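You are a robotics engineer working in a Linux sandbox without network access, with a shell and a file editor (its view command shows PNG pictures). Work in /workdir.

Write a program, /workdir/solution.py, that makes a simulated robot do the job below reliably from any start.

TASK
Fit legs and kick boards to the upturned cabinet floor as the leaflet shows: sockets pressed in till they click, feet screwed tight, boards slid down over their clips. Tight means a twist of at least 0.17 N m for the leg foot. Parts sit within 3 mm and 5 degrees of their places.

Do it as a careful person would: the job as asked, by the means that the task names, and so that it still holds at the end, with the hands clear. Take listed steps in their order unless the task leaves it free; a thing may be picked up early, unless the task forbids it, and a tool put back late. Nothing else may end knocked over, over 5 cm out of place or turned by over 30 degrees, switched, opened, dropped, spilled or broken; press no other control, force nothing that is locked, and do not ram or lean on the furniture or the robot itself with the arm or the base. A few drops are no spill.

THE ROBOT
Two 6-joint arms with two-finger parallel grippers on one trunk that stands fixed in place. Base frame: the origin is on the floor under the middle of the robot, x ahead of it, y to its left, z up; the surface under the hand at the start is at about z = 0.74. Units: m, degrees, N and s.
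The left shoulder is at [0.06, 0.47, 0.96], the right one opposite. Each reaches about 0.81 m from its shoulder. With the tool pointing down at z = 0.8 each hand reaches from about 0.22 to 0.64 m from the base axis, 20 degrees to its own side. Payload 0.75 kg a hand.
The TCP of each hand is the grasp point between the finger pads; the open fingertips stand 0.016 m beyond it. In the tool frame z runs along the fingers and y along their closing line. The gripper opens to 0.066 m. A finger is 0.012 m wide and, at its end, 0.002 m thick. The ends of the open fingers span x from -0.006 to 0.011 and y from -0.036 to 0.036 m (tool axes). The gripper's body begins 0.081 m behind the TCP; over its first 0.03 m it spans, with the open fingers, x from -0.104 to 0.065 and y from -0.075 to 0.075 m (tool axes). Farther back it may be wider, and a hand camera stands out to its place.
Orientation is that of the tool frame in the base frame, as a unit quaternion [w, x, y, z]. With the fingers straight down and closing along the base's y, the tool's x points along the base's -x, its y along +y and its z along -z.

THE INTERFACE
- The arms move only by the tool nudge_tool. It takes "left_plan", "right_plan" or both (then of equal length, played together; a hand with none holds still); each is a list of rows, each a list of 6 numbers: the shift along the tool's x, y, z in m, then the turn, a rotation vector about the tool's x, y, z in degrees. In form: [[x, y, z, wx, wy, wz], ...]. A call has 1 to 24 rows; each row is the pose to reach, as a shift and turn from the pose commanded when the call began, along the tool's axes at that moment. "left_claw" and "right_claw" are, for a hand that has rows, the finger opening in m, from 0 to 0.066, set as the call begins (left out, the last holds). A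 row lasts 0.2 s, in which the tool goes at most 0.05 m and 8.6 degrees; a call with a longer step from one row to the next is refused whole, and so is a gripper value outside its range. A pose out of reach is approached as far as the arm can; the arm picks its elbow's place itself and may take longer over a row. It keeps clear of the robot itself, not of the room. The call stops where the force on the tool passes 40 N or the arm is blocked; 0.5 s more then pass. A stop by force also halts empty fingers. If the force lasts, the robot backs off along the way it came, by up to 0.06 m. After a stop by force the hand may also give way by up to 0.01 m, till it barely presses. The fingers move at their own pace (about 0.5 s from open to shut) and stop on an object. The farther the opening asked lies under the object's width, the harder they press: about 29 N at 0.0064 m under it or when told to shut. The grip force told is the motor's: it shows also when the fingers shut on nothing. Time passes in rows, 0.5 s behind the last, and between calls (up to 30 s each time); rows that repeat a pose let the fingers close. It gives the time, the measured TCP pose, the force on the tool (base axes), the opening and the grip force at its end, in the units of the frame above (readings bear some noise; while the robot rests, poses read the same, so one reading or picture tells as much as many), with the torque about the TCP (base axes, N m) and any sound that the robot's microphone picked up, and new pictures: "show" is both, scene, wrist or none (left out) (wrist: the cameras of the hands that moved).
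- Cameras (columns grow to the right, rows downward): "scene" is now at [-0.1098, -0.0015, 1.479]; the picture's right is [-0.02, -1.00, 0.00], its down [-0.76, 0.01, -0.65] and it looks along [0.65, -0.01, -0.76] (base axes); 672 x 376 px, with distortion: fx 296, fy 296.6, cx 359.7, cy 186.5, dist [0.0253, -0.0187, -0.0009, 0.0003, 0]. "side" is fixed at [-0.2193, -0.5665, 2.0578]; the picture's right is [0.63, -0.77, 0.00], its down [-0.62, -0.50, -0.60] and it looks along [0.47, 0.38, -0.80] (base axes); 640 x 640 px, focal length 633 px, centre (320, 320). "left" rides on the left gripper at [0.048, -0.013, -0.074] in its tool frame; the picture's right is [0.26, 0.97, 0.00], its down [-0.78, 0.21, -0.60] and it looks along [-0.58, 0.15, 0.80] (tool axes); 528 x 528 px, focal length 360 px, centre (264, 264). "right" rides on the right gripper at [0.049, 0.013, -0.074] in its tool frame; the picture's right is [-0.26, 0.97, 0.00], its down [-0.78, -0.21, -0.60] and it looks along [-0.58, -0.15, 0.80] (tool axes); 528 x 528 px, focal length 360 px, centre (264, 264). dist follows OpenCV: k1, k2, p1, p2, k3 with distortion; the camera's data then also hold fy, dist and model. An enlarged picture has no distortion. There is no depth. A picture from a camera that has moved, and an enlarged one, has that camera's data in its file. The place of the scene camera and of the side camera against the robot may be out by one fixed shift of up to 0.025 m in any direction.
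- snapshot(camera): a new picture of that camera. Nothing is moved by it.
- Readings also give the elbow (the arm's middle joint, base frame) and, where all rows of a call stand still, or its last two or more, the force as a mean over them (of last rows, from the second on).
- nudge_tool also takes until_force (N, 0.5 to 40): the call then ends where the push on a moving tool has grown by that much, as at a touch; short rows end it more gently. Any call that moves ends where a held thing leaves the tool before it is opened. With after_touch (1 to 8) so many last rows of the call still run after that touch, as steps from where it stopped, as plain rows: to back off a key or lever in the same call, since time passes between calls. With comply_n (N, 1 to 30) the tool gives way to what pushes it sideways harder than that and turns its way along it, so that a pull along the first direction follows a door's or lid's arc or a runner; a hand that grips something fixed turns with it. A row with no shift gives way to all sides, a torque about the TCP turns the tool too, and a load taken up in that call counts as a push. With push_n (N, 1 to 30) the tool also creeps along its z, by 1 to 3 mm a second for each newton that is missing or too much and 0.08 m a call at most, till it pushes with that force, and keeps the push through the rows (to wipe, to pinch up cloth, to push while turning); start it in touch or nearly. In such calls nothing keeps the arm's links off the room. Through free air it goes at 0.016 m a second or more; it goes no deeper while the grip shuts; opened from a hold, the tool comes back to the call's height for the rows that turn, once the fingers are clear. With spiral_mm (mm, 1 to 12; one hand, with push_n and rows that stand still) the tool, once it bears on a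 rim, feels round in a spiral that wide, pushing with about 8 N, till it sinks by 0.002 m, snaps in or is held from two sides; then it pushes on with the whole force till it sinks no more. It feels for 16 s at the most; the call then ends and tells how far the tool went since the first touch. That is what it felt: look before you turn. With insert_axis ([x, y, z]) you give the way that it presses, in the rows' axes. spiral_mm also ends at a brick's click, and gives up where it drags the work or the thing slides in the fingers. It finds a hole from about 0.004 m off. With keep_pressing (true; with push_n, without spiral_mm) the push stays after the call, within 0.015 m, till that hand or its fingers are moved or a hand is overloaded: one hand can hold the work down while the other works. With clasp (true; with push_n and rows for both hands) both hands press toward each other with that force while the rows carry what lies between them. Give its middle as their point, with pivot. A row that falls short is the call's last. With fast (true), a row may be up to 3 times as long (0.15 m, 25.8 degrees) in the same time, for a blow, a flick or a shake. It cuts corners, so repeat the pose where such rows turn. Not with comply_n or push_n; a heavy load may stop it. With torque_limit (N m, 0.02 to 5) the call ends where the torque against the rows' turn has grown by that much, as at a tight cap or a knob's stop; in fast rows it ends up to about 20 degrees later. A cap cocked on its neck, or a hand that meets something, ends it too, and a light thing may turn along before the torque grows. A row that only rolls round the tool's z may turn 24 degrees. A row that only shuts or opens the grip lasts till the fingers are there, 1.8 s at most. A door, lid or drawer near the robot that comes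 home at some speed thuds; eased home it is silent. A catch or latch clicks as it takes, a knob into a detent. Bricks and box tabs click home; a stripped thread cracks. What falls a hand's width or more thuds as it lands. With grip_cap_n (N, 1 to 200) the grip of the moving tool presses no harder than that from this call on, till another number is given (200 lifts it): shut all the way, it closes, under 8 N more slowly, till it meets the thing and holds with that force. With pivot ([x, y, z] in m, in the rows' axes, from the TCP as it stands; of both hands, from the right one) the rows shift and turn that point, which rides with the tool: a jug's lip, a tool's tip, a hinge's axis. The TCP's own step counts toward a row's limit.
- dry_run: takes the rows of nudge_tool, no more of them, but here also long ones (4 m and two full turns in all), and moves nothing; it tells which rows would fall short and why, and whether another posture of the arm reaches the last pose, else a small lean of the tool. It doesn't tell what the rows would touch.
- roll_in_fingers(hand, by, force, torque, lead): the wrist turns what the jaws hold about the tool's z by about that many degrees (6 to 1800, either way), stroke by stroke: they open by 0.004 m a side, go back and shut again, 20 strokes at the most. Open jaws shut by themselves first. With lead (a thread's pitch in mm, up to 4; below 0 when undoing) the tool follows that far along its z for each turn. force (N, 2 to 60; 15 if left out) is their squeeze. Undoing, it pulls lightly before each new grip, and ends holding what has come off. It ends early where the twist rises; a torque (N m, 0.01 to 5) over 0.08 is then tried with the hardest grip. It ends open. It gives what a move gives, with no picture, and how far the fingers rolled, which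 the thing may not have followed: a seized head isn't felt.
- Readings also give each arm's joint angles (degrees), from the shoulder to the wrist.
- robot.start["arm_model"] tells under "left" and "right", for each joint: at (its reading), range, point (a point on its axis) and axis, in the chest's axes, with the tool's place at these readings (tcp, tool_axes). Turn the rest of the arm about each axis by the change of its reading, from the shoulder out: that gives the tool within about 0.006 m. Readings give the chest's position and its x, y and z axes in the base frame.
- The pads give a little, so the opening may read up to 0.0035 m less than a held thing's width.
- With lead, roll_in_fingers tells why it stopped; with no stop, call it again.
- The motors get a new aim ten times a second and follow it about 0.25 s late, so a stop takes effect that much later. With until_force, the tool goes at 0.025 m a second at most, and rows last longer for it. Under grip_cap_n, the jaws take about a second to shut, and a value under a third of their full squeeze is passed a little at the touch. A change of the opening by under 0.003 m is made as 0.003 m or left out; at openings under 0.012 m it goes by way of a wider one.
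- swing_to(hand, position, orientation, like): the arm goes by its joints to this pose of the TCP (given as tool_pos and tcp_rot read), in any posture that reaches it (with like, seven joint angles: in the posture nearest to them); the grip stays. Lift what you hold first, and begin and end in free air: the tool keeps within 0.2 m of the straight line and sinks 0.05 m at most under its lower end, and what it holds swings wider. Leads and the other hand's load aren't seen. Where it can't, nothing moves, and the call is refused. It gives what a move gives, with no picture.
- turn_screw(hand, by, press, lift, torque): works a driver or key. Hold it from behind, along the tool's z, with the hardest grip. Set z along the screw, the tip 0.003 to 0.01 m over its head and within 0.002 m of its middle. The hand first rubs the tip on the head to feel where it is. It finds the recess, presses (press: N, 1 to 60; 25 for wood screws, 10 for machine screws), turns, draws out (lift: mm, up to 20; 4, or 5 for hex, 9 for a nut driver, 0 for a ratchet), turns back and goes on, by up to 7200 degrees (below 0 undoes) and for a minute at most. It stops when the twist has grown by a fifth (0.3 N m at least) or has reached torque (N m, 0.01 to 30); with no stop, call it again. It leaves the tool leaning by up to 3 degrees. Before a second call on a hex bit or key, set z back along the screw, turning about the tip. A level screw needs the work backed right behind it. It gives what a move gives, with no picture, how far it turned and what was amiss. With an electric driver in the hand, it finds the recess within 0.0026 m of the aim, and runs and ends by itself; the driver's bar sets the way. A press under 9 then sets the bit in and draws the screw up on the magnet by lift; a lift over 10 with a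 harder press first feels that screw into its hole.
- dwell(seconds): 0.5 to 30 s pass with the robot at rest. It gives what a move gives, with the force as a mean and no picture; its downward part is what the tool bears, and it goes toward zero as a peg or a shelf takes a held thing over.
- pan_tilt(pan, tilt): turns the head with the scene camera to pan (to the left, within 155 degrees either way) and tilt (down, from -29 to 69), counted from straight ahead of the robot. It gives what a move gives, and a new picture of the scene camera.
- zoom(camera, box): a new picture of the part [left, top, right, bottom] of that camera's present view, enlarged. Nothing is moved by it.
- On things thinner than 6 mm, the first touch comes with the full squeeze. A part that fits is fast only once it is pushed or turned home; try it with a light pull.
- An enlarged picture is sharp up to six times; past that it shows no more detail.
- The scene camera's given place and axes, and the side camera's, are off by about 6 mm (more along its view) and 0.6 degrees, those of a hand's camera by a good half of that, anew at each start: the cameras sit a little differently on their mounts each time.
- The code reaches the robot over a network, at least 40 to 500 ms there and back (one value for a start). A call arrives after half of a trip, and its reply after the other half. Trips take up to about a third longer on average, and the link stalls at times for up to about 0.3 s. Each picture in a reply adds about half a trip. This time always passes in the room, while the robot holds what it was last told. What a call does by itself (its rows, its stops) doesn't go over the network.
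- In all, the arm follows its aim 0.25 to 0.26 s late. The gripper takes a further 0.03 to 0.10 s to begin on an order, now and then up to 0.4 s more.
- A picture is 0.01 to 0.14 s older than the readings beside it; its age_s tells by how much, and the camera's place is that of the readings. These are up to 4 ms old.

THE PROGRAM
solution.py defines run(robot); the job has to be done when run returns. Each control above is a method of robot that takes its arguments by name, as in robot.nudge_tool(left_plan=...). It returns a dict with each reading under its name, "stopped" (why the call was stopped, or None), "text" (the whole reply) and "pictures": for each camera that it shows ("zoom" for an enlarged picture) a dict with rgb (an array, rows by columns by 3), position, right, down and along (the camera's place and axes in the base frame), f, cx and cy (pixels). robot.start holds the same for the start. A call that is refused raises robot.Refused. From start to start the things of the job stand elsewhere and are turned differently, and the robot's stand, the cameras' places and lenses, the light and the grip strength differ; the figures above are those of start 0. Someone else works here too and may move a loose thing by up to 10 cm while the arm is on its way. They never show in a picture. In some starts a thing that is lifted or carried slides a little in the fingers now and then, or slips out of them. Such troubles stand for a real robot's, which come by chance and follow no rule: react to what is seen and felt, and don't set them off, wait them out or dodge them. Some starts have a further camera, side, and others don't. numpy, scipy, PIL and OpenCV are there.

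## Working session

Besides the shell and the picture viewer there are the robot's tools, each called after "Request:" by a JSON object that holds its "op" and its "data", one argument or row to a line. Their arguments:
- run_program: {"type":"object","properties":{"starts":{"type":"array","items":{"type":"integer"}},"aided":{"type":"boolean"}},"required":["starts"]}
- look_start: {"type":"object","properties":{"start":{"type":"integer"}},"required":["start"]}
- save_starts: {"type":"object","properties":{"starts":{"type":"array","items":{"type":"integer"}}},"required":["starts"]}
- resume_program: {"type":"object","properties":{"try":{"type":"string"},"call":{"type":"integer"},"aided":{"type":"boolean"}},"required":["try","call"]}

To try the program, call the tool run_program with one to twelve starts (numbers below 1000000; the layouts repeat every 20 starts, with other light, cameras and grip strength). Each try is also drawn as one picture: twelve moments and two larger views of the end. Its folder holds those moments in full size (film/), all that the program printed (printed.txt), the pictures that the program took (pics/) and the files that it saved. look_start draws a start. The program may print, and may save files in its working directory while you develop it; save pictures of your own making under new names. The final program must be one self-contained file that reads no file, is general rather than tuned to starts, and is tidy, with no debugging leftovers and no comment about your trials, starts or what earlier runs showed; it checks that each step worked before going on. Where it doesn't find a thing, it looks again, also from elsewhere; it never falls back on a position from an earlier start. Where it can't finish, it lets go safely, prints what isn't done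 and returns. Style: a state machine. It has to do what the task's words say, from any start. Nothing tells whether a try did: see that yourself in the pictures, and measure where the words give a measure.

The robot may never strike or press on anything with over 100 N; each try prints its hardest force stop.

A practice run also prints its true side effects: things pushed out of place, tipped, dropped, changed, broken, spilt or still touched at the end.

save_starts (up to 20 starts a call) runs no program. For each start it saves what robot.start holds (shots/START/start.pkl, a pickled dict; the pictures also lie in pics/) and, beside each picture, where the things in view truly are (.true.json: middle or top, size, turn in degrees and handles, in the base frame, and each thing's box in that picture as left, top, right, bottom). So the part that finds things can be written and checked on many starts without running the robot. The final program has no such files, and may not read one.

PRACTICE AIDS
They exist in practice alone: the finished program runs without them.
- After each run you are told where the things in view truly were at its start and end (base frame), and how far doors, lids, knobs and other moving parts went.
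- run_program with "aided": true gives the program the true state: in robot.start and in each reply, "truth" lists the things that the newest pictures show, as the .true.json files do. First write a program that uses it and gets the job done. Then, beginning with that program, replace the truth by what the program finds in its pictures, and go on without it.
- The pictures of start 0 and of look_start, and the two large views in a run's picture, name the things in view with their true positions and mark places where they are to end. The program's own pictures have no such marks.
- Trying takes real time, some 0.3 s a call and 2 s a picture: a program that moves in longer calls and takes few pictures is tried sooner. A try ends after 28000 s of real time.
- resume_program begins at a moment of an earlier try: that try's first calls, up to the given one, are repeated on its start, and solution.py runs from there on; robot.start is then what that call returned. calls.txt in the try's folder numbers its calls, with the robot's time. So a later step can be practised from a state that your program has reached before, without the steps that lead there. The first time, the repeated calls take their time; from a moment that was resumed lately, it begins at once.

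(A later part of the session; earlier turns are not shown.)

```bash
cd /workdir && ls -la . src runs | head -100
```

```text
.:
total 304
drwxr-xr-x  8 agent agent  4096 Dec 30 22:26 .
drwxr-xr-x 22 root  root   4096 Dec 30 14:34 ..
-rw-r--r--  1 agent agent   595 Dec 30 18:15 build.py
-rw-r--r--  1 agent agent  3062 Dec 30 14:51 cal0.py
-rw-r--r--  1 agent agent   673 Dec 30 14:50 cal1.py
-rw-r--r--  1 agent agent  1582 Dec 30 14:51 cal2.py
-rw-r--r--  1 agent agent  2229 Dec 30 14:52 cal3.py
-rw-r--r--  1 agent agent   589 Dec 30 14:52 cal4.py
-rw-r--r--  1 agent agent  1570 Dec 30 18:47 cal5.py
-rw-r--r--  1 agent agent  1501 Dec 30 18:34 carve.py
-rw-r--r--  1 agent agent  1527 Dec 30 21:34 col.py
-rw-r--r--  1 agent agent  1693 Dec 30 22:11 det.py
-rw-r--r--  1 agent agent  2114 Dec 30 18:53 dev_rec.py
-rw-r--r--  1 agent agent  4359 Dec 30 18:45 dims.py
-rw-r--r--  1 agent agent  1521 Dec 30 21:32 dv.py
-rw-r--r--  1 agent agent  1399 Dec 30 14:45 exp1.py
-rw-r--r--  1 agent agent  2527 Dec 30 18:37 exp10.py
-rw-r--r--  1 agent agent  1634 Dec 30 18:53 exp11.py
-rw-r--r--  1 agent agent  1475 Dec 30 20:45 exp12.py
-rw-r--r--  1 agent agent  1307 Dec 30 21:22 exp13.py
-rw-r--r--  1 agent agent  1098 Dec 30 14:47 exp2.py
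-rw-r--r--  1 agent agent  1413 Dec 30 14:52 exp3.py
-rw-r--r--  1 agent agent   996 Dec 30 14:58 exp4.py
-rw-r--r--  1 agent agent  1350 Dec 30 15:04 exp5.py
-rw-r--r--  1 agent agent  1099 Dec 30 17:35 exp6.py
-rw-r--r--  1 agent agent   927 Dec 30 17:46 exp7.py
-rw-r--r--  1 agent agent  1383 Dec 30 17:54 exp8.py
-rw-r--r--  1 agent agent   766 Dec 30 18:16 exp9.py
-rw-r--r--  1 agent agent  4926 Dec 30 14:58 explib.py
-rw-r--r--  1 agent agent  1978 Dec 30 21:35 fixdims.py
-rw-r--r--  1 agent agent 68942 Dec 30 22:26 lib.py
-rwxr-xr-x  1 agent agent   340 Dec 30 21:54 par.sh
drwxr-xr-x  2 agent agent  4096 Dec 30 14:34 pics
-rw-r--r--  1 agent agent  1895 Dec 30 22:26 plan.py
-rw-r--r--  1 agent agent  1566 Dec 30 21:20 reach.py
drwxr-xr-x 42 agent agent  4096 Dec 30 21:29 runs
drwxr-xr-x 22 agent agent  4096 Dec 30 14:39 shots
-rw-r--r--  1 agent agent 42405 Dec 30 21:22 solution.py
drwxr-xr-x  2 agent agent  4096 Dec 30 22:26 src
-rw-r--r--  1 agent agent  1055 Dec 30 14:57 srv0.py
-rw-r--r--  1 agent agent  1163 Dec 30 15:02 srv1.py
-rw-r--r--  1 agent agent   788 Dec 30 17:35 srv2.py
drwxr-xr-x  3 agent agent  4096 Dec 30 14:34 start0
drwxr-xr-x  2 agent agent  4096 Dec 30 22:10 tmp
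-rw-r--r--  1 agent agent   712 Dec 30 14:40 tools.py
-rw-r--r--  1 agent agent  1807 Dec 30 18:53 xlib.py

runs:
total 168
drwxr-xr-x 42 agent agent 4096 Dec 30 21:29 .
drwxr-xr-x  8 agent agent 4096 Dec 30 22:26 ..
drwxr-xr-x  4 agent agent 4096 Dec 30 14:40 002_start0
drwxr-xr-x  4 agent agent 4096 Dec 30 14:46 003_start0
drwxr-xr-x  4 agent agent 4096 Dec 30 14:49 004_start0
drwxr-xr-x  4 agent agent 4096 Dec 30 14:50 004_start20
drwxr-xr-x  4 agent agent 4096 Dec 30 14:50 004_start8
drwxr-xr-x  4 agent agent 4096 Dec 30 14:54 005_start0
drwxr-xr-x  4 agent agent 4096 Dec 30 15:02 006_start0
drwxr-xr-x  4 agent agent 4096 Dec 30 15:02 006_start1
drwxr-xr-x  4 agent agent 4096 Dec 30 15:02 006_start2
drwxr-xr-x  4 agent agent 4096 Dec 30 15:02 006_start20
drwxr-xr-x  4 agent agent 4096 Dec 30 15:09 007_start0
drwxr-xr-x  4 agent agent 4096 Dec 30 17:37 008_start0
drwxr-xr-x  4 agent agent 4096 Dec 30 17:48 009_start0
drwxr-xr-x  4 agent agent 4096 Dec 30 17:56 010_start0
drwxr-xr-x  4 agent agent 4096 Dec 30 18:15 011_start0
drwxr-xr-x  4 agent agent 4096 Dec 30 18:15 011_start3
drwxr-xr-x  4 agent agent 4096 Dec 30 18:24 012_start0
drwxr-xr-x  4 agent agent 4096 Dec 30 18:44 013_start0
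drwxr-xr-x  4 agent agent 4096 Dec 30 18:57 014_start0
drwxr-xr-x  4 agent agent 4096 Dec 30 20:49 015_start0
drwxr-xr-x  4 agent agent 4096 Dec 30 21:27 016_start0
drwxr-xr-x  4 agent agent 4096 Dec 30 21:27 016_start1
drwxr-xr-x  4 agent agent 4096 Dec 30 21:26 016_start2
drwxr-xr-x  4 agent agent 4096 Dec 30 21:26 016_start3
drwxr-xr-x  4 agent agent 4096 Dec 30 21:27 016_start4
drwxr-xr-x  4 agent agent 4096 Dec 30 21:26 016_start5
drwxr-xr-x  4 agent agent 4096 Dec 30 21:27 016_start6
drwxr-xr-x  4 agent agent 4096 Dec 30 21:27 016_start7
drwxr-xr-x  4 agent agent 4096 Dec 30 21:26 016_start8
drwxr-xr-x  4 agent agent 4096 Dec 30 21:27 016_start9
drwxr-xr-x  4 agent agent 4096 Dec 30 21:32 017_start10
drwxr-xr-x  4 agent agent 4096 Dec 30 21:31 017_start11
drwxr-xr-x  4 agent agent 4096 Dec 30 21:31 017_start12
drwxr-xr-x  4 agent agent 4096 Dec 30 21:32 017_start13
drwxr-xr-x  4 agent agent 4096 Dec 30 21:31 017_start14
drwxr-xr-x  4 agent agent 4096 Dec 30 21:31 017_start15
drwxr-xr-x  4 agent agent 4096 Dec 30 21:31 017_start16
drwxr-xr-x  4 agent agent 4096 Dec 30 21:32 017_start17
drwxr-xr-x  4 agent agent 4096 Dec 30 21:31 017_start18
drwxr-xr-x  4 agent agent 4096 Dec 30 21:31 017_start19

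src:
total 88
drwxr-xr-x 2 agent agent  4096 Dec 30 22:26 .
drwxr-xr-x 8 agent agent  4096 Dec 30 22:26 ..
-rw-r--r-- 1 agent agent  2807 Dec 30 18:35 p1_base.py
```

```bash
cd /workdir && cat src/p1_base.py src/p2_shapes.py
```

```text
"""Fit legs, kick boards and corner trim to an upturned cabinet floor.

The floor's hole pattern calibrates the head camera and both arms. Every part is
then found, measured again from the hand, gripped, measured in the fingers, set
in its place and checked. Poses are 4x4 matrices in the base frame; lengths are
in metres and angles in radians unless a name or a helper says otherwise.
"""
import functools
import itertools
from dataclasses import dataclass, field

import cv2
import numpy as np
from scipy.optimize import least_squares
from scipy.spatial import ConvexHull
from scipy.spatial.transform import Rotation

MM = 1e-3
DEG = np.pi / 180
BENCH_Z = 0.74
UP = np.array([0.0, 0.0, 1.0])


# ---------------------------------------------------------------- poses

def pose(position=(0, 0, 0), rotation=None):
    out = np.eye(4)
    out[:3, 3] = position
    if rotation is not None:
        out[:3, :3] = rotation
    return out


def shift(x=0.0, y=0.0, z=0.0):
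    return pose((x, y, z))


def axis_turn(axis, angle):
    """Rotation matrices about a coordinate axis, for one angle or an array."""
    angle = np.asarray(angle, float)
    i, j = (axis + 1) % 3, (axis + 2) % 3
    out = np.zeros(angle.shape + (3, 3))
    out[..., axis, axis] = 1
    out[..., i, i] = out[..., j, j] = np.cos(angle)
    out[..., j, i] = np.sin(angle)
    out[..., i, j] = -out[..., j, i]
    return out


def turn(axis, degrees):
    return pose(rotation=axis_turn("xyz".index(axis), degrees * DEG))


def inverse(frame):
    out = np.zeros_like(frame)
    back = np.swapaxes(frame[..., :3, :3], -1, -2)
    out[..., :3, :3] = back
    out[..., :3, 3] = -(back @ frame[..., :3, 3:])[..., 0]
    out[..., 3, 3] = 1
    return out


def apply(frame, points):
    return points @ np.swapaxes(frame[..., :3, :3], -1, -2) + frame[..., None, :3, 3]


def step_pose(step):
    """The pose for a shift and a rotation vector."""
    return pose(step[:3], cv2.Rodrigues(np.asarray(step[3:], float))[0])


def pose_step(frame):
    """The shift and the rotation vector of a pose."""
    return np.concatenate([frame[..., :3, 3], Rotation.from_matrix(frame[..., :3, :3]).as_rotvec()], -1)


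def gap(a, b):
    """Distance and angle between two poses."""
    step = pose_step(inverse(a) @ b)
    return np.linalg.norm(step[:3]), np.linalg.norm(step[3:])


def blend(a, b, share):
    return a @ step_pose(pose_step(inverse(a) @ b) * share)


def heading(frame):
    return np.arctan2(frame[1, 0], frame[0, 0])


def unit(vectors):
    return vectors / np.maximum(np.linalg.norm(vectors, axis=-1, keepdims=True), 1e-12)


def quaternion_pose(position, wxyz):
    return pose(position, Rotation.from_quat(np.roll(wxyz, -1)).as_matrix())


TOOL_DOWN = turn("y", 180)


class Trouble(Exception):
    """A step did not work out."""
# ---------------------------------------------------------------- shapes

class Hulls:
    """Convex solids, each kept as its bounding planes."""

    def __init__(self, clouds):
        self.clouds = [np.asarray(cloud, float) for cloud in clouds]
        planes = [np.unique(ConvexHull(cloud).equations.round(8), axis=0) for cloud in self.clouds]
        self.firsts = np.cumsum([0] + [len(one) for one in planes[:-1]])
        planes = np.concatenate(planes)
        self.normals, self.levels = planes[:, :3].T, planes[:, 3]
        self.corners = np.concatenate(self.clouds)
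        self.low, self.high = self.corners.min(0), self.corners.max(0)
        self.middle = (self.low + self.high) / 2
        self.radius = np.linalg.norm(self.corners - self.middle, axis=1).max()

    def distance(self, points):
        """A lower bound of each point's distance; negative inside."""
        return np.maximum.reduceat(points @ self.normals + self.levels, self.firsts, -1).min(-1)

    def hides(self, points, eye, margin=0.0):
        """Whether a solid, grown by the margin, lies between each point and the eye."""
        heights = points @ self.normals + self.levels - margin
        rates = (eye - points) @ self.normals
        rates[abs(rates) < 1e-12] = 1e-12
        shares = -heights / rates
        enter = np.maximum.reduceat(np.where(rates < 0, shares, 0), self.firsts, -1)
        leave = np.minimum.reduceat(np.where(rates > 0, shares, 1), self.firsts, -1)
        return (np.maximum(enter, 0) < np.minimum(leave, 1)).any(-1)


@dataclass
class Prism:
    """An upright prism over a counter-clockwise outline."""
    outline: np.ndarray
    bottom: float
    top: float
    round: bool = False

    def corners(self):
        return np.array([[x, y, z] for x, y in self.outline for z in (self.bottom, self.top)])

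    def edges(self, spacing):
        """Rows of a point on an edge, the two faces' normals, and whether the edge is smooth."""
        following = np.roll(self.outline, -1, 0)
        normals = unit(np.c_[(following - self.outline)[:, ::-1] * [1, -1], np.zeros(len(following))])
        rows = []
        for k, (one, other) in enumerate(zip(self.outline, following)):
            rows += [np.r_[point, normals[k], sign * UP, 0]
                     for sign, z in ((-1, self.bottom), (1, self.top))
                     for point in along(np.r_[one, z], np.r_[other, z], spacing)]
            rows += [np.r_[point, normals[k - 1], normals[k], self.round]
                     for point in along(np.r_[one, self.bottom], np.r_[one, self.top], spacing)]
        return np.array(rows)


def along(one, other, spacing):
    count = max(1, round(np.linalg.norm(other - one) / spacing))
    return one + (other - one) * (np.arange(count)[:, None] + 0.5) / count


def box(x, y, z):
    """A box from its spans in millimetres; a single number spans both ways."""
    (x0, x1), (y0, y1), (z0, z1) = (np.sort(span if np.ndim(span) else (-span, span)) * MM for span in (x, y, z))
    return Prism(np.array([[x0, y0], [x1, y0], [x1, y1], [x0, y1]]), z0, z1)


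def rod(radius, z, x=0.0, y=0.0, sides=16):
    angles = np.arange(sides) * 2 * np.pi / sides
    radius = radius * 2 / (1 + np.cos(np.pi / sides))
    return Prism((np.c_[np.cos(angles), np.sin(angles)] * radius + [x, y]) * MM, z[0] * MM, z[1] * MM, True)


def tube(inner, outer, z):
    return [box(*spans, z) for sign in (-1, 1)
            for spans in (((sign * inner, sign * outer), outer), (outer, (sign * inner, sign * outer)))]


class Shape(Hulls):
    """A rigid thing made of prisms, with the edges by which it is seen."""

    def __init__(self, prisms, fillet=0.0, rings=(), spacing=2.0):
        super().__init__([prism.corners() for prism in prisms])
        self.spacing = spacing
        rows = np.concatenate([prism.edges(spacing * MM) for prism in prisms])
        point, one, other = rows[:, :3], rows[:, 3:6], rows[:, 6:9]
        beside, across, beyond = (self.distance(point + 0.05 * MM * unit(way)) < 0
                                  for way in (one - other, other - one, one + other))
        smooth = rows[:, 9] > 0
        convex = ~beyond & (smooth | ~beside & ~across)
        concave = beyond & (beside != across) & ~smooth
        rows[concave & beside, 3:6] *= -1
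        rows[concave & across, 6:9] *= -1
        rows = np.c_[rows, convex, convex * ~smooth * fillet * MM][convex | concave]
        for radius, x, y, z in rings:
            angles = np.linspace(0, 2 * np.pi, max(8, round(2 * np.pi * radius / spacing)), endpoint=False)
            spokes = np.c_[np.cos(angles), np.sin(angles), np.zeros(len(angles))]
            rows = np.r_[rows, [np.r_[(radius * spoke + [x, y, z]) * MM, UP, unit(UP + 0.01 * spoke), 0, 0, 0]
                                for spoke in spokes]]
        _, kept = np.unique(rows[:, :3].round(5), axis=0, return_index=True)
        rows = rows[np.sort(kept)]
        self.points, self.faces = rows[:, :3], rows[:, 3:9].reshape(-1, 2, 3)
        self.smooth, self.convex, self.fillets = rows[:, 9] > 0, rows[:, 10] > 0, rows[:, 11:]
        self.tangents = unit(np.cross(self.faces[:, 0], self.faces[:, 1]))

    def outline(self, eye):
        """Points and directions of the edges seen from an eye, and which of them are contours."""
        sight = unit(eye - self.points)
        facing = (self.faces @ sight[..., None])[..., 0]
        contour = (facing.prod(1) < 0) & self.convex
        outward = self.faces.sum(1)
        sideways = unit(np.cross(self.tangents, sight))
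        sideways *= np.sign((sideways * outward).sum(1, keepdims=True))
        seen = contour | ((facing.min(1) > 0.12) & ~self.smooth)
        seen[seen] = ~self.hides(self.points[seen] + 0.1 * MM * outward[seen], eye)
        points = self.points + self.fillets * (np.where(contour[:, None], sideways, unit(outward)) - outward)
        return np.flatnonzero(seen), points[seen], sideways[seen], contour[seen]


def finger(side, opening):
    """The corners of a finger's blade and of its root, in the tool's frame."""
    sections = np.array([[16, 1, 4, 0, 2.5], [-3, -6, 11, 1, 7], [-30, -18, 19, 3, 19], [-54, -27, 27, 5, 26],
                         [-62, -27, 27, 5, 28], [-82, -24, 24, 4, 33]]) * MM
    corners = np.array([[[x, side * (opening / 2 + y), z] for x in spans[:2] for y in spans[2:]]
                        for z, *spans in sections])
    return [corners[:4].reshape(-1, 3), corners[3:].reshape(-1, 3)]


@functools.cache
def fingers(opening):
    return Hulls(finger(1, opening) + finger(-1, opening))


def hand_body(side):
    return [part.corners() for part in (box(28, 76, (-106, -79)), box((26, 64), (2 * side, -25 * side), (-99, -75)),
                                        box((-118, -40), 27, (-142, -101)), box((-42, 30), 30, (-215, -90)))]


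FLOOR_Z = BENCH_Z + 18 * MM
CORNERS = np.array([[-1, 1, 0], [-1, -1, 0], [1, -1, 0], [1, 1, 0]])
LEGS = CORNERS * [65 * MM, 85 * MM, 0]
HOLES = (LEGS[:, None] + CORNERS * 16 * MM).reshape(-1, 3)


def board(length, rails):
    strips = [box((x + side * inner, x + side * 13.4), y, (0, 90))
              for x in rails for side in (-1, 1) for inner, y in ((10.8, (0, 4.2)), (4.9, (4.2, 6.7)))]
    return Shape([box(length / 2, (-16, 0), (0, 90))] + strips, 0.4, spacing=2.5)


SOCKET = Shape([box(27, 27, (11, 16))] + tube(15.7, 20.6, (16, 40))
               + [rod(4, (0, 11), 16 * x, 16 * y, 8) for x, y, _ in CORNERS], 1.1)
POST = Shape([box(15, 15, (0, 80))], 0.9, [(11.4, 0, 0, 80)])
CLIP = Shape(tube(15.7, 19, (0, 14)) + [box((19, 32.5), 4, (3, 11)), box((32.5, 35), 10, (0, 14))], 0.7, spacing=1.5)
FOOT = Shape([rod(10, (0, 26)), rod(24.1, (26, 38))], 0.5, [(18.1, 0, 0, 38)])
LONG_BOARD = board(270, (-70, 100))
SHORT_BOARD = board(215, (-72.5, 57.5))
TRIM = Shape([box((-10.6, 7.6), (-10.6, 7.6), (0, 90))]
             + [box(*spans[::way], (0, 90)) for way in (1, -1)
                for spans in (((-10.6, -8.7), (7.6, 17.2)), ((8.7, 10.6), (7.6, 17.2)))], 0.2)

PANEL = Shape([box((-155, 115), 150, (-18, 0))], 0.5, [(4.7, x / MM, y / MM, 0) for x, y, _ in HOLES], 4.0)
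STRIP = Shape([box(150, 26.5, (0, 22))], 0.5, [(11.5, 78 * k, 0, 22) for k in (-1.5, -0.5, 0.5, 1.5)], 4.0)
RACK = Shape([box(40, 65, (0, 8))] + [box(40, y, (8, 35)) for y in ((-65, -46.5), 29.5, (46.5, 65))], 0.5, spacing=4.0)
CARD = Shape([box((0, 2), 210, (0, 290))], spacing=6.0)
```

```bash
cd /workdir && cat src/p3_vision.py src/p4_arm.py
```

```text
# ---------------------------------------------------------------- pictures

def camera_pose(picture):
    return pose(picture["position"], Rotation.from_matrix(
        np.array([picture["right"], picture["down"], picture["along"]]).T).as_matrix())


class View:
    """A picture without distortion, and the true pose of its camera."""

    def __init__(self, picture, frame):
        self.rgb, self.frame, self.focal = picture["rgb"], frame, picture["f"]
        self.centre = np.array([picture["cx"], picture["cy"]]) - 0.5
        self.size = np.array(self.rgb.shape[1::-1])
        self.screens, self.grains = [], {}

    def shades(self):
        return np.log(cv2.GaussianBlur(self.rgb.astype(np.float32), (0, 0), 0.7) + 14)

    def grain(self, shrink):
        """The doubled direction of the edges in a shrunk picture, weighted by their clearness."""
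        if shrink not in self.grains:
            small = cv2.resize(self.shades, None, fx=1 / shrink, fy=1 / shrink, interpolation=cv2.INTER_AREA)
            dx, dy = (cv2.Scharr(small, -1, *way) / 32 for way in ((1, 0), (0, 1)))
            xx, xy, yy = (dx * dx).sum(2), (dx * dy).sum(2), (dy * dy).sum(2)
            self.grains[shrink] = cv2.GaussianBlur(np.dstack([xx - yy, 2 * xy]) / (xx + yy + 0.1 ** 2)[..., None], (0, 0), 0.7)
        return self.grains[shrink]

    def sample(self, image, pixels):
        flat = pixels.reshape(-1, pixels.shape[-2], 2).astype(np.float32)
        values = cv2.remap(image, flat, None, cv2.INTER_LINEAR, borderMode=cv2.BORDER_REPLICATE)
        return values.reshape(pixels.shape[:-1] + (-1,))

    def clear(self, points, others=()):
        """Which points are in the picture, and hidden neither by the hand nor by other things."""
        seen = self.shows(self.pixels(points))
        for hulls, frame, margin in [*self.screens, *others]:
            back = inverse(frame)
            seen[seen] = ~hulls.hides(apply(back, points[seen]), apply(back, self.eye[None])[0], margin)
        return seen

    @property
    def eye(self):
        return self.frame[:3, 3]

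    def pixels(self, points):
        local = (points - self.eye) @ self.frame[:3, :3]
        return self.focal * local[..., :2] / np.maximum(local[..., 2:], 1e-3) + self.centre

    def shows(self, pixels, margin=2):
        return ((pixels > margin) & (pixels < self.size - 1 - margin)).all(-1)

    def rays(self, pixels):
        flat = (pixels - self.centre) / self.focal
        return np.concatenate([flat, np.ones_like(flat[..., :1])], -1) @ self.frame[:3, :3].T

    def on_level(self, pixels, height):
        rays = self.rays(pixels)
        return self.eye + rays * (height - self.eye[2]) / rays[..., 2:]


def dark_spots(view):
    """Centres of small dark spots on light wood."""
    grey = cv2.GaussianBlur(view.rgb[..., 0].astype(np.float32), (0, 0), 0.6)
    ground = cv2.morphologyEx(grey, cv2.MORPH_CLOSE, np.ones((25, 25), np.uint8))
    count, labels, stats, _ = cv2.connectedComponentsWithStats((grey < 0.68 * ground).astype(np.uint8))
    spots = []
    for label in range(1, count):
        x, y, w, h, area = stats[label]
        if not (8 <= area <= 500 and area > 0.55 * w * h
                and view.shows(np.array([[x, y], [x + w, y + h]]), 4).all()):
            continue
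        window = np.s_[y - 4:y + h + 4, x - 4:x + w + 4]
        spot = (labels[window] == label).astype(np.uint8)
        near = cv2.dilate(spot, np.ones((5, 5), np.uint8)) > 0
        ring = (cv2.dilate(spot, np.ones((9, 9), np.uint8)) > 0) & ~near
        level = np.median(grey[window][ring])
        weights = np.clip((0.95 * level - grey[window]) / (0.45 * level), 0, 1) * near
        if grey[window][ring].min() > 0.85 * level and weights.sum() > 3:
            spots.append((np.mgrid[window] * weights).sum((1, 2))[::-1] / weights.sum())
    return np.reshape(spots, (-1, 2))


def find_holes(view, least=11):
    """The camera's pose in the floor's frame, from the floor's sixteen holes; else None."""
    spots = dark_spots(view)
    if len(spots) < least:
        return None
    seen = view.on_level(spots, FLOOR_Z)[:, :2]
    pattern = HOLES[:, :2] @ axis_turn(2, np.arange(-21, 22, 3) * DEG)[:, :2, :2]
    guesses = (pattern[:, None] - pattern[:, :, None])[:, :, None] + seen[:, None]
    guesses = guesses.reshape(-1, len(HOLES), 2)
    misses = np.linalg.norm(guesses[:, :, None] - seen, axis=-1).min(2)
    for guess in guesses[np.argsort(np.minimum(misses, 14 * MM).sum(1))[:12]]:
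        for limit in (13 * MM, 8 * MM, 5 * MM):
            distances = np.linalg.norm(guess[:, None] - seen, axis=-1)
            nearest, hit = distances.argmin(1), distances.min(1) < limit
            plane = np.c_[HOLES[:, :2], np.ones(len(HOLES))]
            guess = plane @ np.linalg.lstsq(plane[hit], seen[nearest[hit]])[0]
        if len(set(nearest[hit])) < least:
            continue
        flat = (spots[nearest[hit]] - view.centre) / view.focal
        _, spin, place = cv2.solvePnP(HOLES[hit], flat, np.eye(3), None, flags=cv2.SOLVEPNP_IPPE)
        spin, place = cv2.solvePnPRefineLM(HOLES[hit], flat, np.eye(3), None, spin, place)
        floor = step_pose(np.r_[place.ravel(), spin.ravel()])
        local = apply(floor, HOLES[hit])
        if abs(local[:, :2] / local[:, 2:] - flat).max() * view.focal < 0.6:
            return inverse(floor)
    return None


class Trace:
    """A shape's edges in one view, each with the steps of colour that lie across it."""

    def __init__(self, view, shape, frame, reach, others=()):
        index, points, sideways, contour = shape.outline(apply(inverse(frame), view.eye[None])[0])
        seen = view.clear(apply(frame, points), others)
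        self.view, self.index, self.points, self.contour = view, index[seen], points[seen], contour[seen]
        self.sight = seen.sum() / max(1, len(seen))
        if not seen.any():
            return
        world = apply(frame, self.points)
        self.pixels = view.pixels(world)
        ways = unit(view.pixels(world + MM * shape.tangents[self.index] @ frame[:3, :3].T) - self.pixels)
        self.normals = ways[:, ::-1] * [1, -1]
        across = ((view.pixels(world + MM * sideways[seen] @ frame[:3, :3].T) - self.pixels) * self.normals).sum(1)
        self.normals *= np.where(across < 0, -1, 1)[:, None]
        self.scale = view.focal / np.median((world - view.eye) @ view.frame[:3, 2])
        steps = np.arange(-round(reach * self.scale) - 3, round(reach * self.scale) + 4)
        line = self.pixels[:, None] + steps[:, None] * self.normals[:, None]
        spread = max(1.0, 0.5 * MM * self.scale)
        profile = np.mean([view.sample(view.shades, line + k * spread * ways[:, None]) for k in (-1, 0, 1)], 0)
        slope = np.linalg.norm(profile[:, 2:] - profile[:, :-2], axis=-1) / 2
        before, here, after = slope[:, :-2], slope[:, 1:-1], slope[:, 2:]
        self.places = steps[2:-2] + np.clip((after - before) / np.maximum(4 * here - 2 * (before + after), 1e-6), -1, 1)
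        self.strengths = (here > before) * (here >= after) * here ** 2 / (here ** 2 + 0.06 ** 2)

    def misses(self, frame):
        return ((self.view.pixels(apply(frame, self.points)) - self.pixels) * self.normals).sum(1)

    def pull(self, frame, blur):
        """For each edge point, the way in metres to the likeliest step, and its weight."""
        gaps = self.places - self.misses(frame)[:, None]
        likely = self.strengths * np.exp(-0.5 * (gaps / max(blur * self.scale, 0.7)) ** 2)
        best = np.arange(len(gaps)), likely.argmax(1)
        return gaps[best] / self.scale, likely[best]


def edge_scores(view, shape, frame, shifts, coarse=MM, others=(), most=160):
    """How well the picture's edges suit a shape moved by each of these shifts."""
    index, points, _, contour = shape.outline(apply(inverse(frame), view.eye[None])[0])
    points = apply(frame, points)
    chosen = np.flatnonzero(view.clear(points, others))
    chosen = chosen[::len(chosen) // most + 1]
    if len(chosen) < 10:
        return np.zeros(len(shifts))
    points, trust = points[chosen], np.where(contour[chosen], 1.0, 0.5)
    ways = unit(view.pixels(points + MM * shape.tangents[index[chosen]] @ frame[:3, :3].T) - view.pixels(points))
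    wanted = -np.c_[ways[:, 0] ** 2 - ways[:, 1] ** 2, 2 * ways.prod(1)] * trust[:, None] / trust.sum()
    shrink = max(1, round(coarse * view.focal / np.linalg.norm(points.mean(0) - view.eye)))
    local, moves = ((points - view.eye) @ view.frame[:3, :3]).astype(np.float32), shifts @ view.frame[:3, :3]
    local = local + moves.astype(np.float32)[:, None]
    pixels = local[..., :2] / local[..., 2:] * np.float32(view.focal / shrink) + np.float32((view.centre + 0.5) / shrink - 0.5)
    return view.sample(view.grain(shrink), pixels).reshape(len(shifts), -1) @ wanted.ravel()


def disc(radius, step):
    """Level shifts on a grid within a radius."""
    ticks = np.arange(-(radius // step), radius // step + 1) * step
    shifts = np.array([[x, y, 0] for x in ticks for y in ticks])
    return shifts[np.linalg.norm(shifts, axis=1) <= radius]


def spun(frame, centre, spin):
    """A pose turned about a point by a turn given in the base's axes."""
    return pose(centre) @ spin @ pose(-centre) @ frame


def search_shape(shape, frame, views, radius, angles=(0,), others=(), step=1.2 * MM):
    """The best suited pose among level shifts and turns of a first guess."""
    shifts, centre, best = disc(radius, step), apply(frame, shape.middle[None])[0], (-np.inf, frame)
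    for angle in angles:
        turned = spun(frame, centre, turn("z", angle))
        scores = np.mean([edge_scores(view, shape, turned, shifts, step, others) for view in views], 0)
        if scores.max() > best[0]:
            best = scores.max(), pose(shifts[scores.argmax()]) @ turned
    return best[1], best[0]


LEVEL = (0, 1, 5)
FREE = (0, 1, 2, 3, 4, 5)


def fit_shape(shape, frame, views, free=LEVEL, blurs=(2.0, 1.0, 0.5, 0.3), others=(), slack=(5 * MM, 6 * DEG)):
    """Move a shape onto its edges in the views; give its pose and the share of edges found."""
    basis = np.eye(6)[list(free)]
    middle = pose(apply(frame, shape.middle[None])[0])
    stiffness = np.diag((0.3 * MM / (basis @ np.repeat(slack, 3))) ** 2)
    values, start, share = np.zeros(len(basis)), inverse(middle) @ frame, 0.0

    def moved(values):
        return middle @ step_pose(values @ basis) @ start

    for blur in np.array(blurs) * MM:
        traces = [Trace(view, shape, moved(values), 2.5 * blur, others) for view in views]
        traces = [trace for trace in traces if len(trace.index) > 5]
        if not traces:
            return frame, 0.0
        rates = np.concatenate([np.array([trace.misses(moved(values + 1e-5 * step)) for step in np.eye(len(basis))]).T
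                                / (1e-5 * trace.scale) for trace in traces])
        trust = np.concatenate([np.where(trace.contour, 1.0, 0.5) for trace in traces])
        for _ in range(4):
            gaps, weights = np.concatenate([trace.pull(moved(values), blur) for trace in traces], 1)
            weighted = rates.T * weights * trust
            values = values + np.linalg.solve(weighted @ rates + stiffness, weighted @ gaps - stiffness @ values)
        share = np.average(weights, weights=trust)
    return moved(values), share


# ---------------------------------------------------------------- arms

UPPER_ARM = np.array([0.06, 0.0, 0.30])
FOREARM = 0.30
HAND_LENGTH = 0.1997
FLANGE = axis_turn(1, np.pi / 2)
JOINT_LOW = np.array([-170, -98, 19, -170, 7, -170]) * DEG
JOINT_HIGH = np.array([170, 69.3, 172, 170, 123, 170]) * DEG
OPEN = 0.066


def chain(shoulder, joints):
    """Tool poses, and each joint's point and axis, for joint angles (..., 6)."""
    joints = np.asarray(joints, float)
    links = (None, None, UPPER_ARM, np.array([FOREARM, 0, 0]), None, None)
    point = np.broadcast_to(shoulder, joints.shape[:-1] + (3,))
    frame, points, axes = np.eye(3), [], []
    for k, axis in enumerate((2, 1, 1, 0, 1, 0)):
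        if links[k] is not None:
            point = point + frame @ links[k]
        frame = frame @ axis_turn(axis, joints[..., k] - (np.pi / 2 if k == 2 else 0))
        points.append(point)
        axes.append(frame[..., axis])
    tool = np.zeros(joints.shape[:-1] + (4, 4))
    tool[..., :3, :3] = frame @ FLANGE
    tool[..., :3, 3] = point + HAND_LENGTH * frame[..., 0]
    tool[..., 3, 3] = 1
    return tool, np.stack(points, -2), np.stack(axes, -2)


def joints_for(shoulder, tool):
    """Elbow-up joint angles for tool poses (..., 4, 4); NaN where out of reach."""
    wrist = tool[..., :3, 3] - HAND_LENGTH * tool[..., :3, 2] - shoulder
    upper, crank = np.linalg.norm(UPPER_ARM), np.arctan2(UPPER_ARM[0], UPPER_ARM[2])
    cosine = ((wrist ** 2).sum(-1) - upper ** 2 - FOREARM ** 2) / (2 * upper * FOREARM)
    bend = np.arccos(np.where(abs(cosine) < 1, cosine, np.nan))
    waist = np.arctan2(wrist[..., 1], wrist[..., 0])
    lift = (np.arctan2(np.hypot(wrist[..., 0], wrist[..., 1]), wrist[..., 2]) - crank
            - np.arctan2(FOREARM * np.sin(bend), upper + FOREARM * cosine))
    forearm = axis_turn(2, waist) @ axis_turn(1, lift + bend + crank - np.pi / 2)
    rest = np.swapaxes(forearm, -1, -2) @ tool[..., :3, :3] @ FLANGE.T
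    return np.stack([waist, lift, bend + crank,
                     np.arctan2(rest[..., 1, 0], -rest[..., 2, 0]),
                     np.arccos(np.clip(rest[..., 0, 0], -1, 1)),
                     np.arctan2(rest[..., 0, 1], rest[..., 0, 2])], -1)


class Arm:
    """One arm: calibrated kinematics, and control that makes up for sag and friction."""

    STIFFNESS = np.array([90.0, 160.0, 130.0, 25.0, 25.0, 12.0])
    TOLERANCE = np.array([0.025, 0.03, 0.04, 0.07, 0.06, 0.12]) * DEG

    def __init__(self, robot, side):
        self.robot, self.side = robot, side
        self.sign = 1 if side == "left" else -1
        self.mirror = np.array([-self.sign, 1, 1, -self.sign, 1, -self.sign])
        start = robot.start
        self.shoulder = np.array(start["arm_model"][side]["point"][1]) + [0, 0, 0.96]
        self.offsets, self.base = np.zeros(6), np.eye(4)
        self.read(start)
        self.given_mount = inverse(self.tool) @ camera_pose(start["pictures"][side])
        self.mount = self.given_mount
        self.lens, self.finger_margin = start["pictures"][side], 2.5 * MM
        self.aim = self.joints.copy()
        self.edge_shift = np.zeros((2, 6))
        self.sense = np.zeros(6)
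        self.sounds = []
        self.rest = self.solve(shift(0.25, 0.55 * self.sign, 1.05) @ TOOL_DOWN)

    def read_tool(self, reply):
        return quaternion_pose(reply[self.side + "_tool_pos"], reply[self.side + "_tcp_rot"])

    def read(self, reply):
        """Take in a reply, merging its rounded readings into fine joint angles."""
        rough = np.delete(reply[self.side + "_joint angles"], 2) * DEG * self.mirror
        tool, points, axes = chain(self.shoulder, rough)
        told = self.read_tool(reply)
        elbow_rate = np.cross(axes, points[2] - points).T * [1, 1, 0, 0, 0, 0]
        rates = np.r_[np.cross(axes, tool[:3, 3] - points).T, elbow_rate, axes.T, np.eye(6)]
        errors = np.r_[told[:3, 3] - tool[:3, 3], reply[self.side + "_elbow"] - points[2],
                       pose_step(told @ inverse(tool))[3:], np.zeros(6)]
        weights = np.repeat([7.0, 3.5, 1.0, 1.0, 1.0], 3)
        self.joints = rough + np.linalg.lstsq(rates * weights[:, None], errors * weights)[0]
        self.force = np.array(reply[self.side + "_ft_force"])
        self.moment = np.array(reply[self.side + "_moment"])
        self.opening = reply[self.side + "_finger_gap"]
        self.grip = reply[self.side + "_grasp_force"]

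    def tool_at(self, joints):
        return self.base @ chain(self.shoulder, joints + self.offsets)[0]

    @property
    def tool(self):
        return self.tool_at(self.joints)

    def look(self, box=None):
        """A picture from the hand's camera, whole or a box of it enlarged."""
        if box is None:
            picture = self.robot.snapshot(camera=self.side)["pictures"][self.side]
        else:
            picture = self.robot.zoom(camera=self.side, box=box)["pictures"]["zoom"]
        joints = joints_for(self.shoulder, camera_pose(picture) @ inverse(self.given_mount))
        if abs(joints - self.joints).max() < 3 * DEG:
            self.joints = joints
        return self.view_from(self.tool, self.opening, picture)

    def view_from(self, tool, opening, picture=None):
        view = View(picture or self.lens, tool @ self.mount)
        view.screens = [(fingers(round(opening, 3)), tool, self.finger_margin)]
        return view

    def solve(self, tool):
        """Joint readings that put the tool truly at these poses; NaN where none do."""
        joints = joints_for(self.shoulder, inverse(self.base) @ tool) - self.offsets
        within = ((joints > JOINT_LOW) & (joints < JOINT_HIGH)).all(-1, keepdims=True)
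        return np.where(within, joints, np.nan)

    def gravity(self, joints):
        tool, points, axes = chain(self.shoulder, joints)
        masses = ((0.8, 0.3 * points[1] + 0.7 * points[2], 2), (0.7, (points[2] + points[3]) / 2, 3),
                  (0.9, points[3] + tool[:3, :3] @ [-0.015, 0, 0.09], 6))
        torque = np.zeros(6)
        for mass, centre, count in masses:
            torque[:count] += (np.cross(centre - points, -9.81 * mass * UP) * axes).sum(1)[:count]
        return torque

    def edges(self, joints):
        """How far the aim must lead each joint to move it backward, and forward."""
        torque = self.gravity(joints)
        sag = -np.array([0, 0.16, 0.14, 0.65, 0.55, 0]) * torque
        friction = np.array([0.24, 0.14, 0.5, 0.18, 0.2, 0.3]) + [0, 0.08, 0, 0, 0, 0] * abs(torque)
        return np.array([sag - friction, sag + friction]) * DEG + self.edge_shift

    def lead(self, joints, sense):
        back, forth = self.edges(joints)
        return (back + forth) / 2 + sense * (forth - back) / 2

    def yield_to(self, joints, force, point, moment=(0, 0, 0)):
        """The extra aim that makes the hand exert this force at a point, and this moment."""
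        _, points, axes = chain(self.shoulder, joints + self.offsets)
        return (np.cross(axes, point - points) @ force + axes @ moment) / self.STIFFNESS

    def swing(self, joints):
        """Go to these joints by the robot's own planner, which also resets the aim."""
        aim = joints + self.lead(joints, 0)
        tool = chain(self.shoulder, aim)[0]
        reply = self.robot.swing_to(
            hand=self.side, position=tool[:3, 3].tolist(),
            orientation=np.roll(Rotation.from_matrix(tool[:3, :3]).as_quat(), 1).tolist(),
            like=np.insert(aim * self.mirror / DEG, 2, 0).tolist())
        self.aim, self.sense = aim, np.zeros(6)
        self.read(reply)

    def rows_to(self, aims):
        """Split a path of joint aims into steps that a row can take."""
        rows, last = [], self.aim
        for aim in aims:
            for count in itertools.count(1):
                between = np.linspace(last, aim, count + 1)
                tools = chain(self.shoulder, between)[0]
                steps = pose_step(inverse(tools[:-1]) @ tools[1:])
                if np.linalg.norm(steps.reshape(-1, 2, 3) / [[0.046], [7.4 * DEG]], axis=2).max() < 1:
                    break
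            rows += list(between[1:])
            last = aim
        return np.array(rows)

    def send(self, aims, claw=None, **options):
        """Play joint aims as rows of the tool's motion."""
        rows = self.rows_to(aims)
        if claw is not None:
            options[self.side + "_claw"] = float(np.clip(claw, 0, OPEN))
        while len(rows):
            steps = pose_step(inverse(chain(self.shoulder, self.aim)[0]) @ chain(self.shoulder, rows[:24])[0])
            steps[:, 3:] /= DEG
            count = np.argmax(np.r_[np.linalg.norm(steps[:, 3:], axis=1) > 100, True])
            reply = self.robot.nudge_tool(**{self.side + "_plan": steps[:count].tolist()}, **options)
            self.aim, rows = rows[count - 1], rows[count:]
            self.read(reply)
            self.last = reply
            if reply["stopped"]:
                raise Trouble(f"the {self.side} arm was stopped: {reply['stopped']}")

    def follow(self, path, claw=None, extra=0.0):
        """Run along a path of joint readings, leading each joint the way it moves."""
        aims, last = [], self.joints
        for joints in path:
            moving = abs(joints - last) > self.TOLERANCE
            self.sense = np.where(moving, np.sign(joints - last), self.sense)
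            last = np.where(moving, joints, last)
            aims.append(joints + self.lead(joints, self.sense) + extra)
        self.send(aims, claw)

    def line(self, goal, step=8 * MM, start=None):
        """Joint readings along a straight line of the tool."""
        start = self.tool if start is None else start
        distance, angle = gap(start, goal)
        count = int(max(distance / step, angle / (step * 3))) + 1
        path = self.solve(np.array([blend(start, goal, (k + 1) / count) for k in range(count)]))
        if np.isnan(path).any():
            raise Trouble(f"the {self.side} arm cannot reach that far")
        return path

    def learn(self, before, goal):
        """Note from the last free move how far the aim has to lead each joint."""
        moved = (self.joints - before) * self.sense > self.TOLERANCE / 2
        wanting = (goal - self.joints) * self.sense > self.TOLERANCE
        lead = self.aim - self.joints + self.sense * (wanting & ~moved) * 0.06 * DEG
        for row, sense in enumerate((-1, 1)):
            seen = (self.sense == sense) & (moved | wanting)
            self.edge_shift[row] += seen * (lead - self.edges(self.joints)[row])
        self.edge_shift = np.clip(self.edge_shift, -0.7 * DEG, 0.7 * DEG)

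    def trim(self, goal, within=0.3 * MM, tries=10, point=(0, 0, 0)):
        """Work the joints in free air until a point of the hand is at its goal."""
        wanted = self.tool_at(goal) @ pose(point)
        for _ in range(tries):
            distance, angle = gap(self.tool @ pose(point), wanted)
            if distance < within and angle < max(0.25 * DEG, within / 0.1):
                break
            before, error = self.joints, goal - self.joints
            active = abs(error) > self.TOLERANCE
            self.sense = np.where(active, np.sign(error), self.sense)
            aim = np.where(active, goal - 0.15 * error + self.lead(goal, self.sense), self.aim)
            self.send([aim])
            self.learn(before, np.where(active, goal, self.joints))
        return gap(self.tool @ pose(point), wanted)[0]
```

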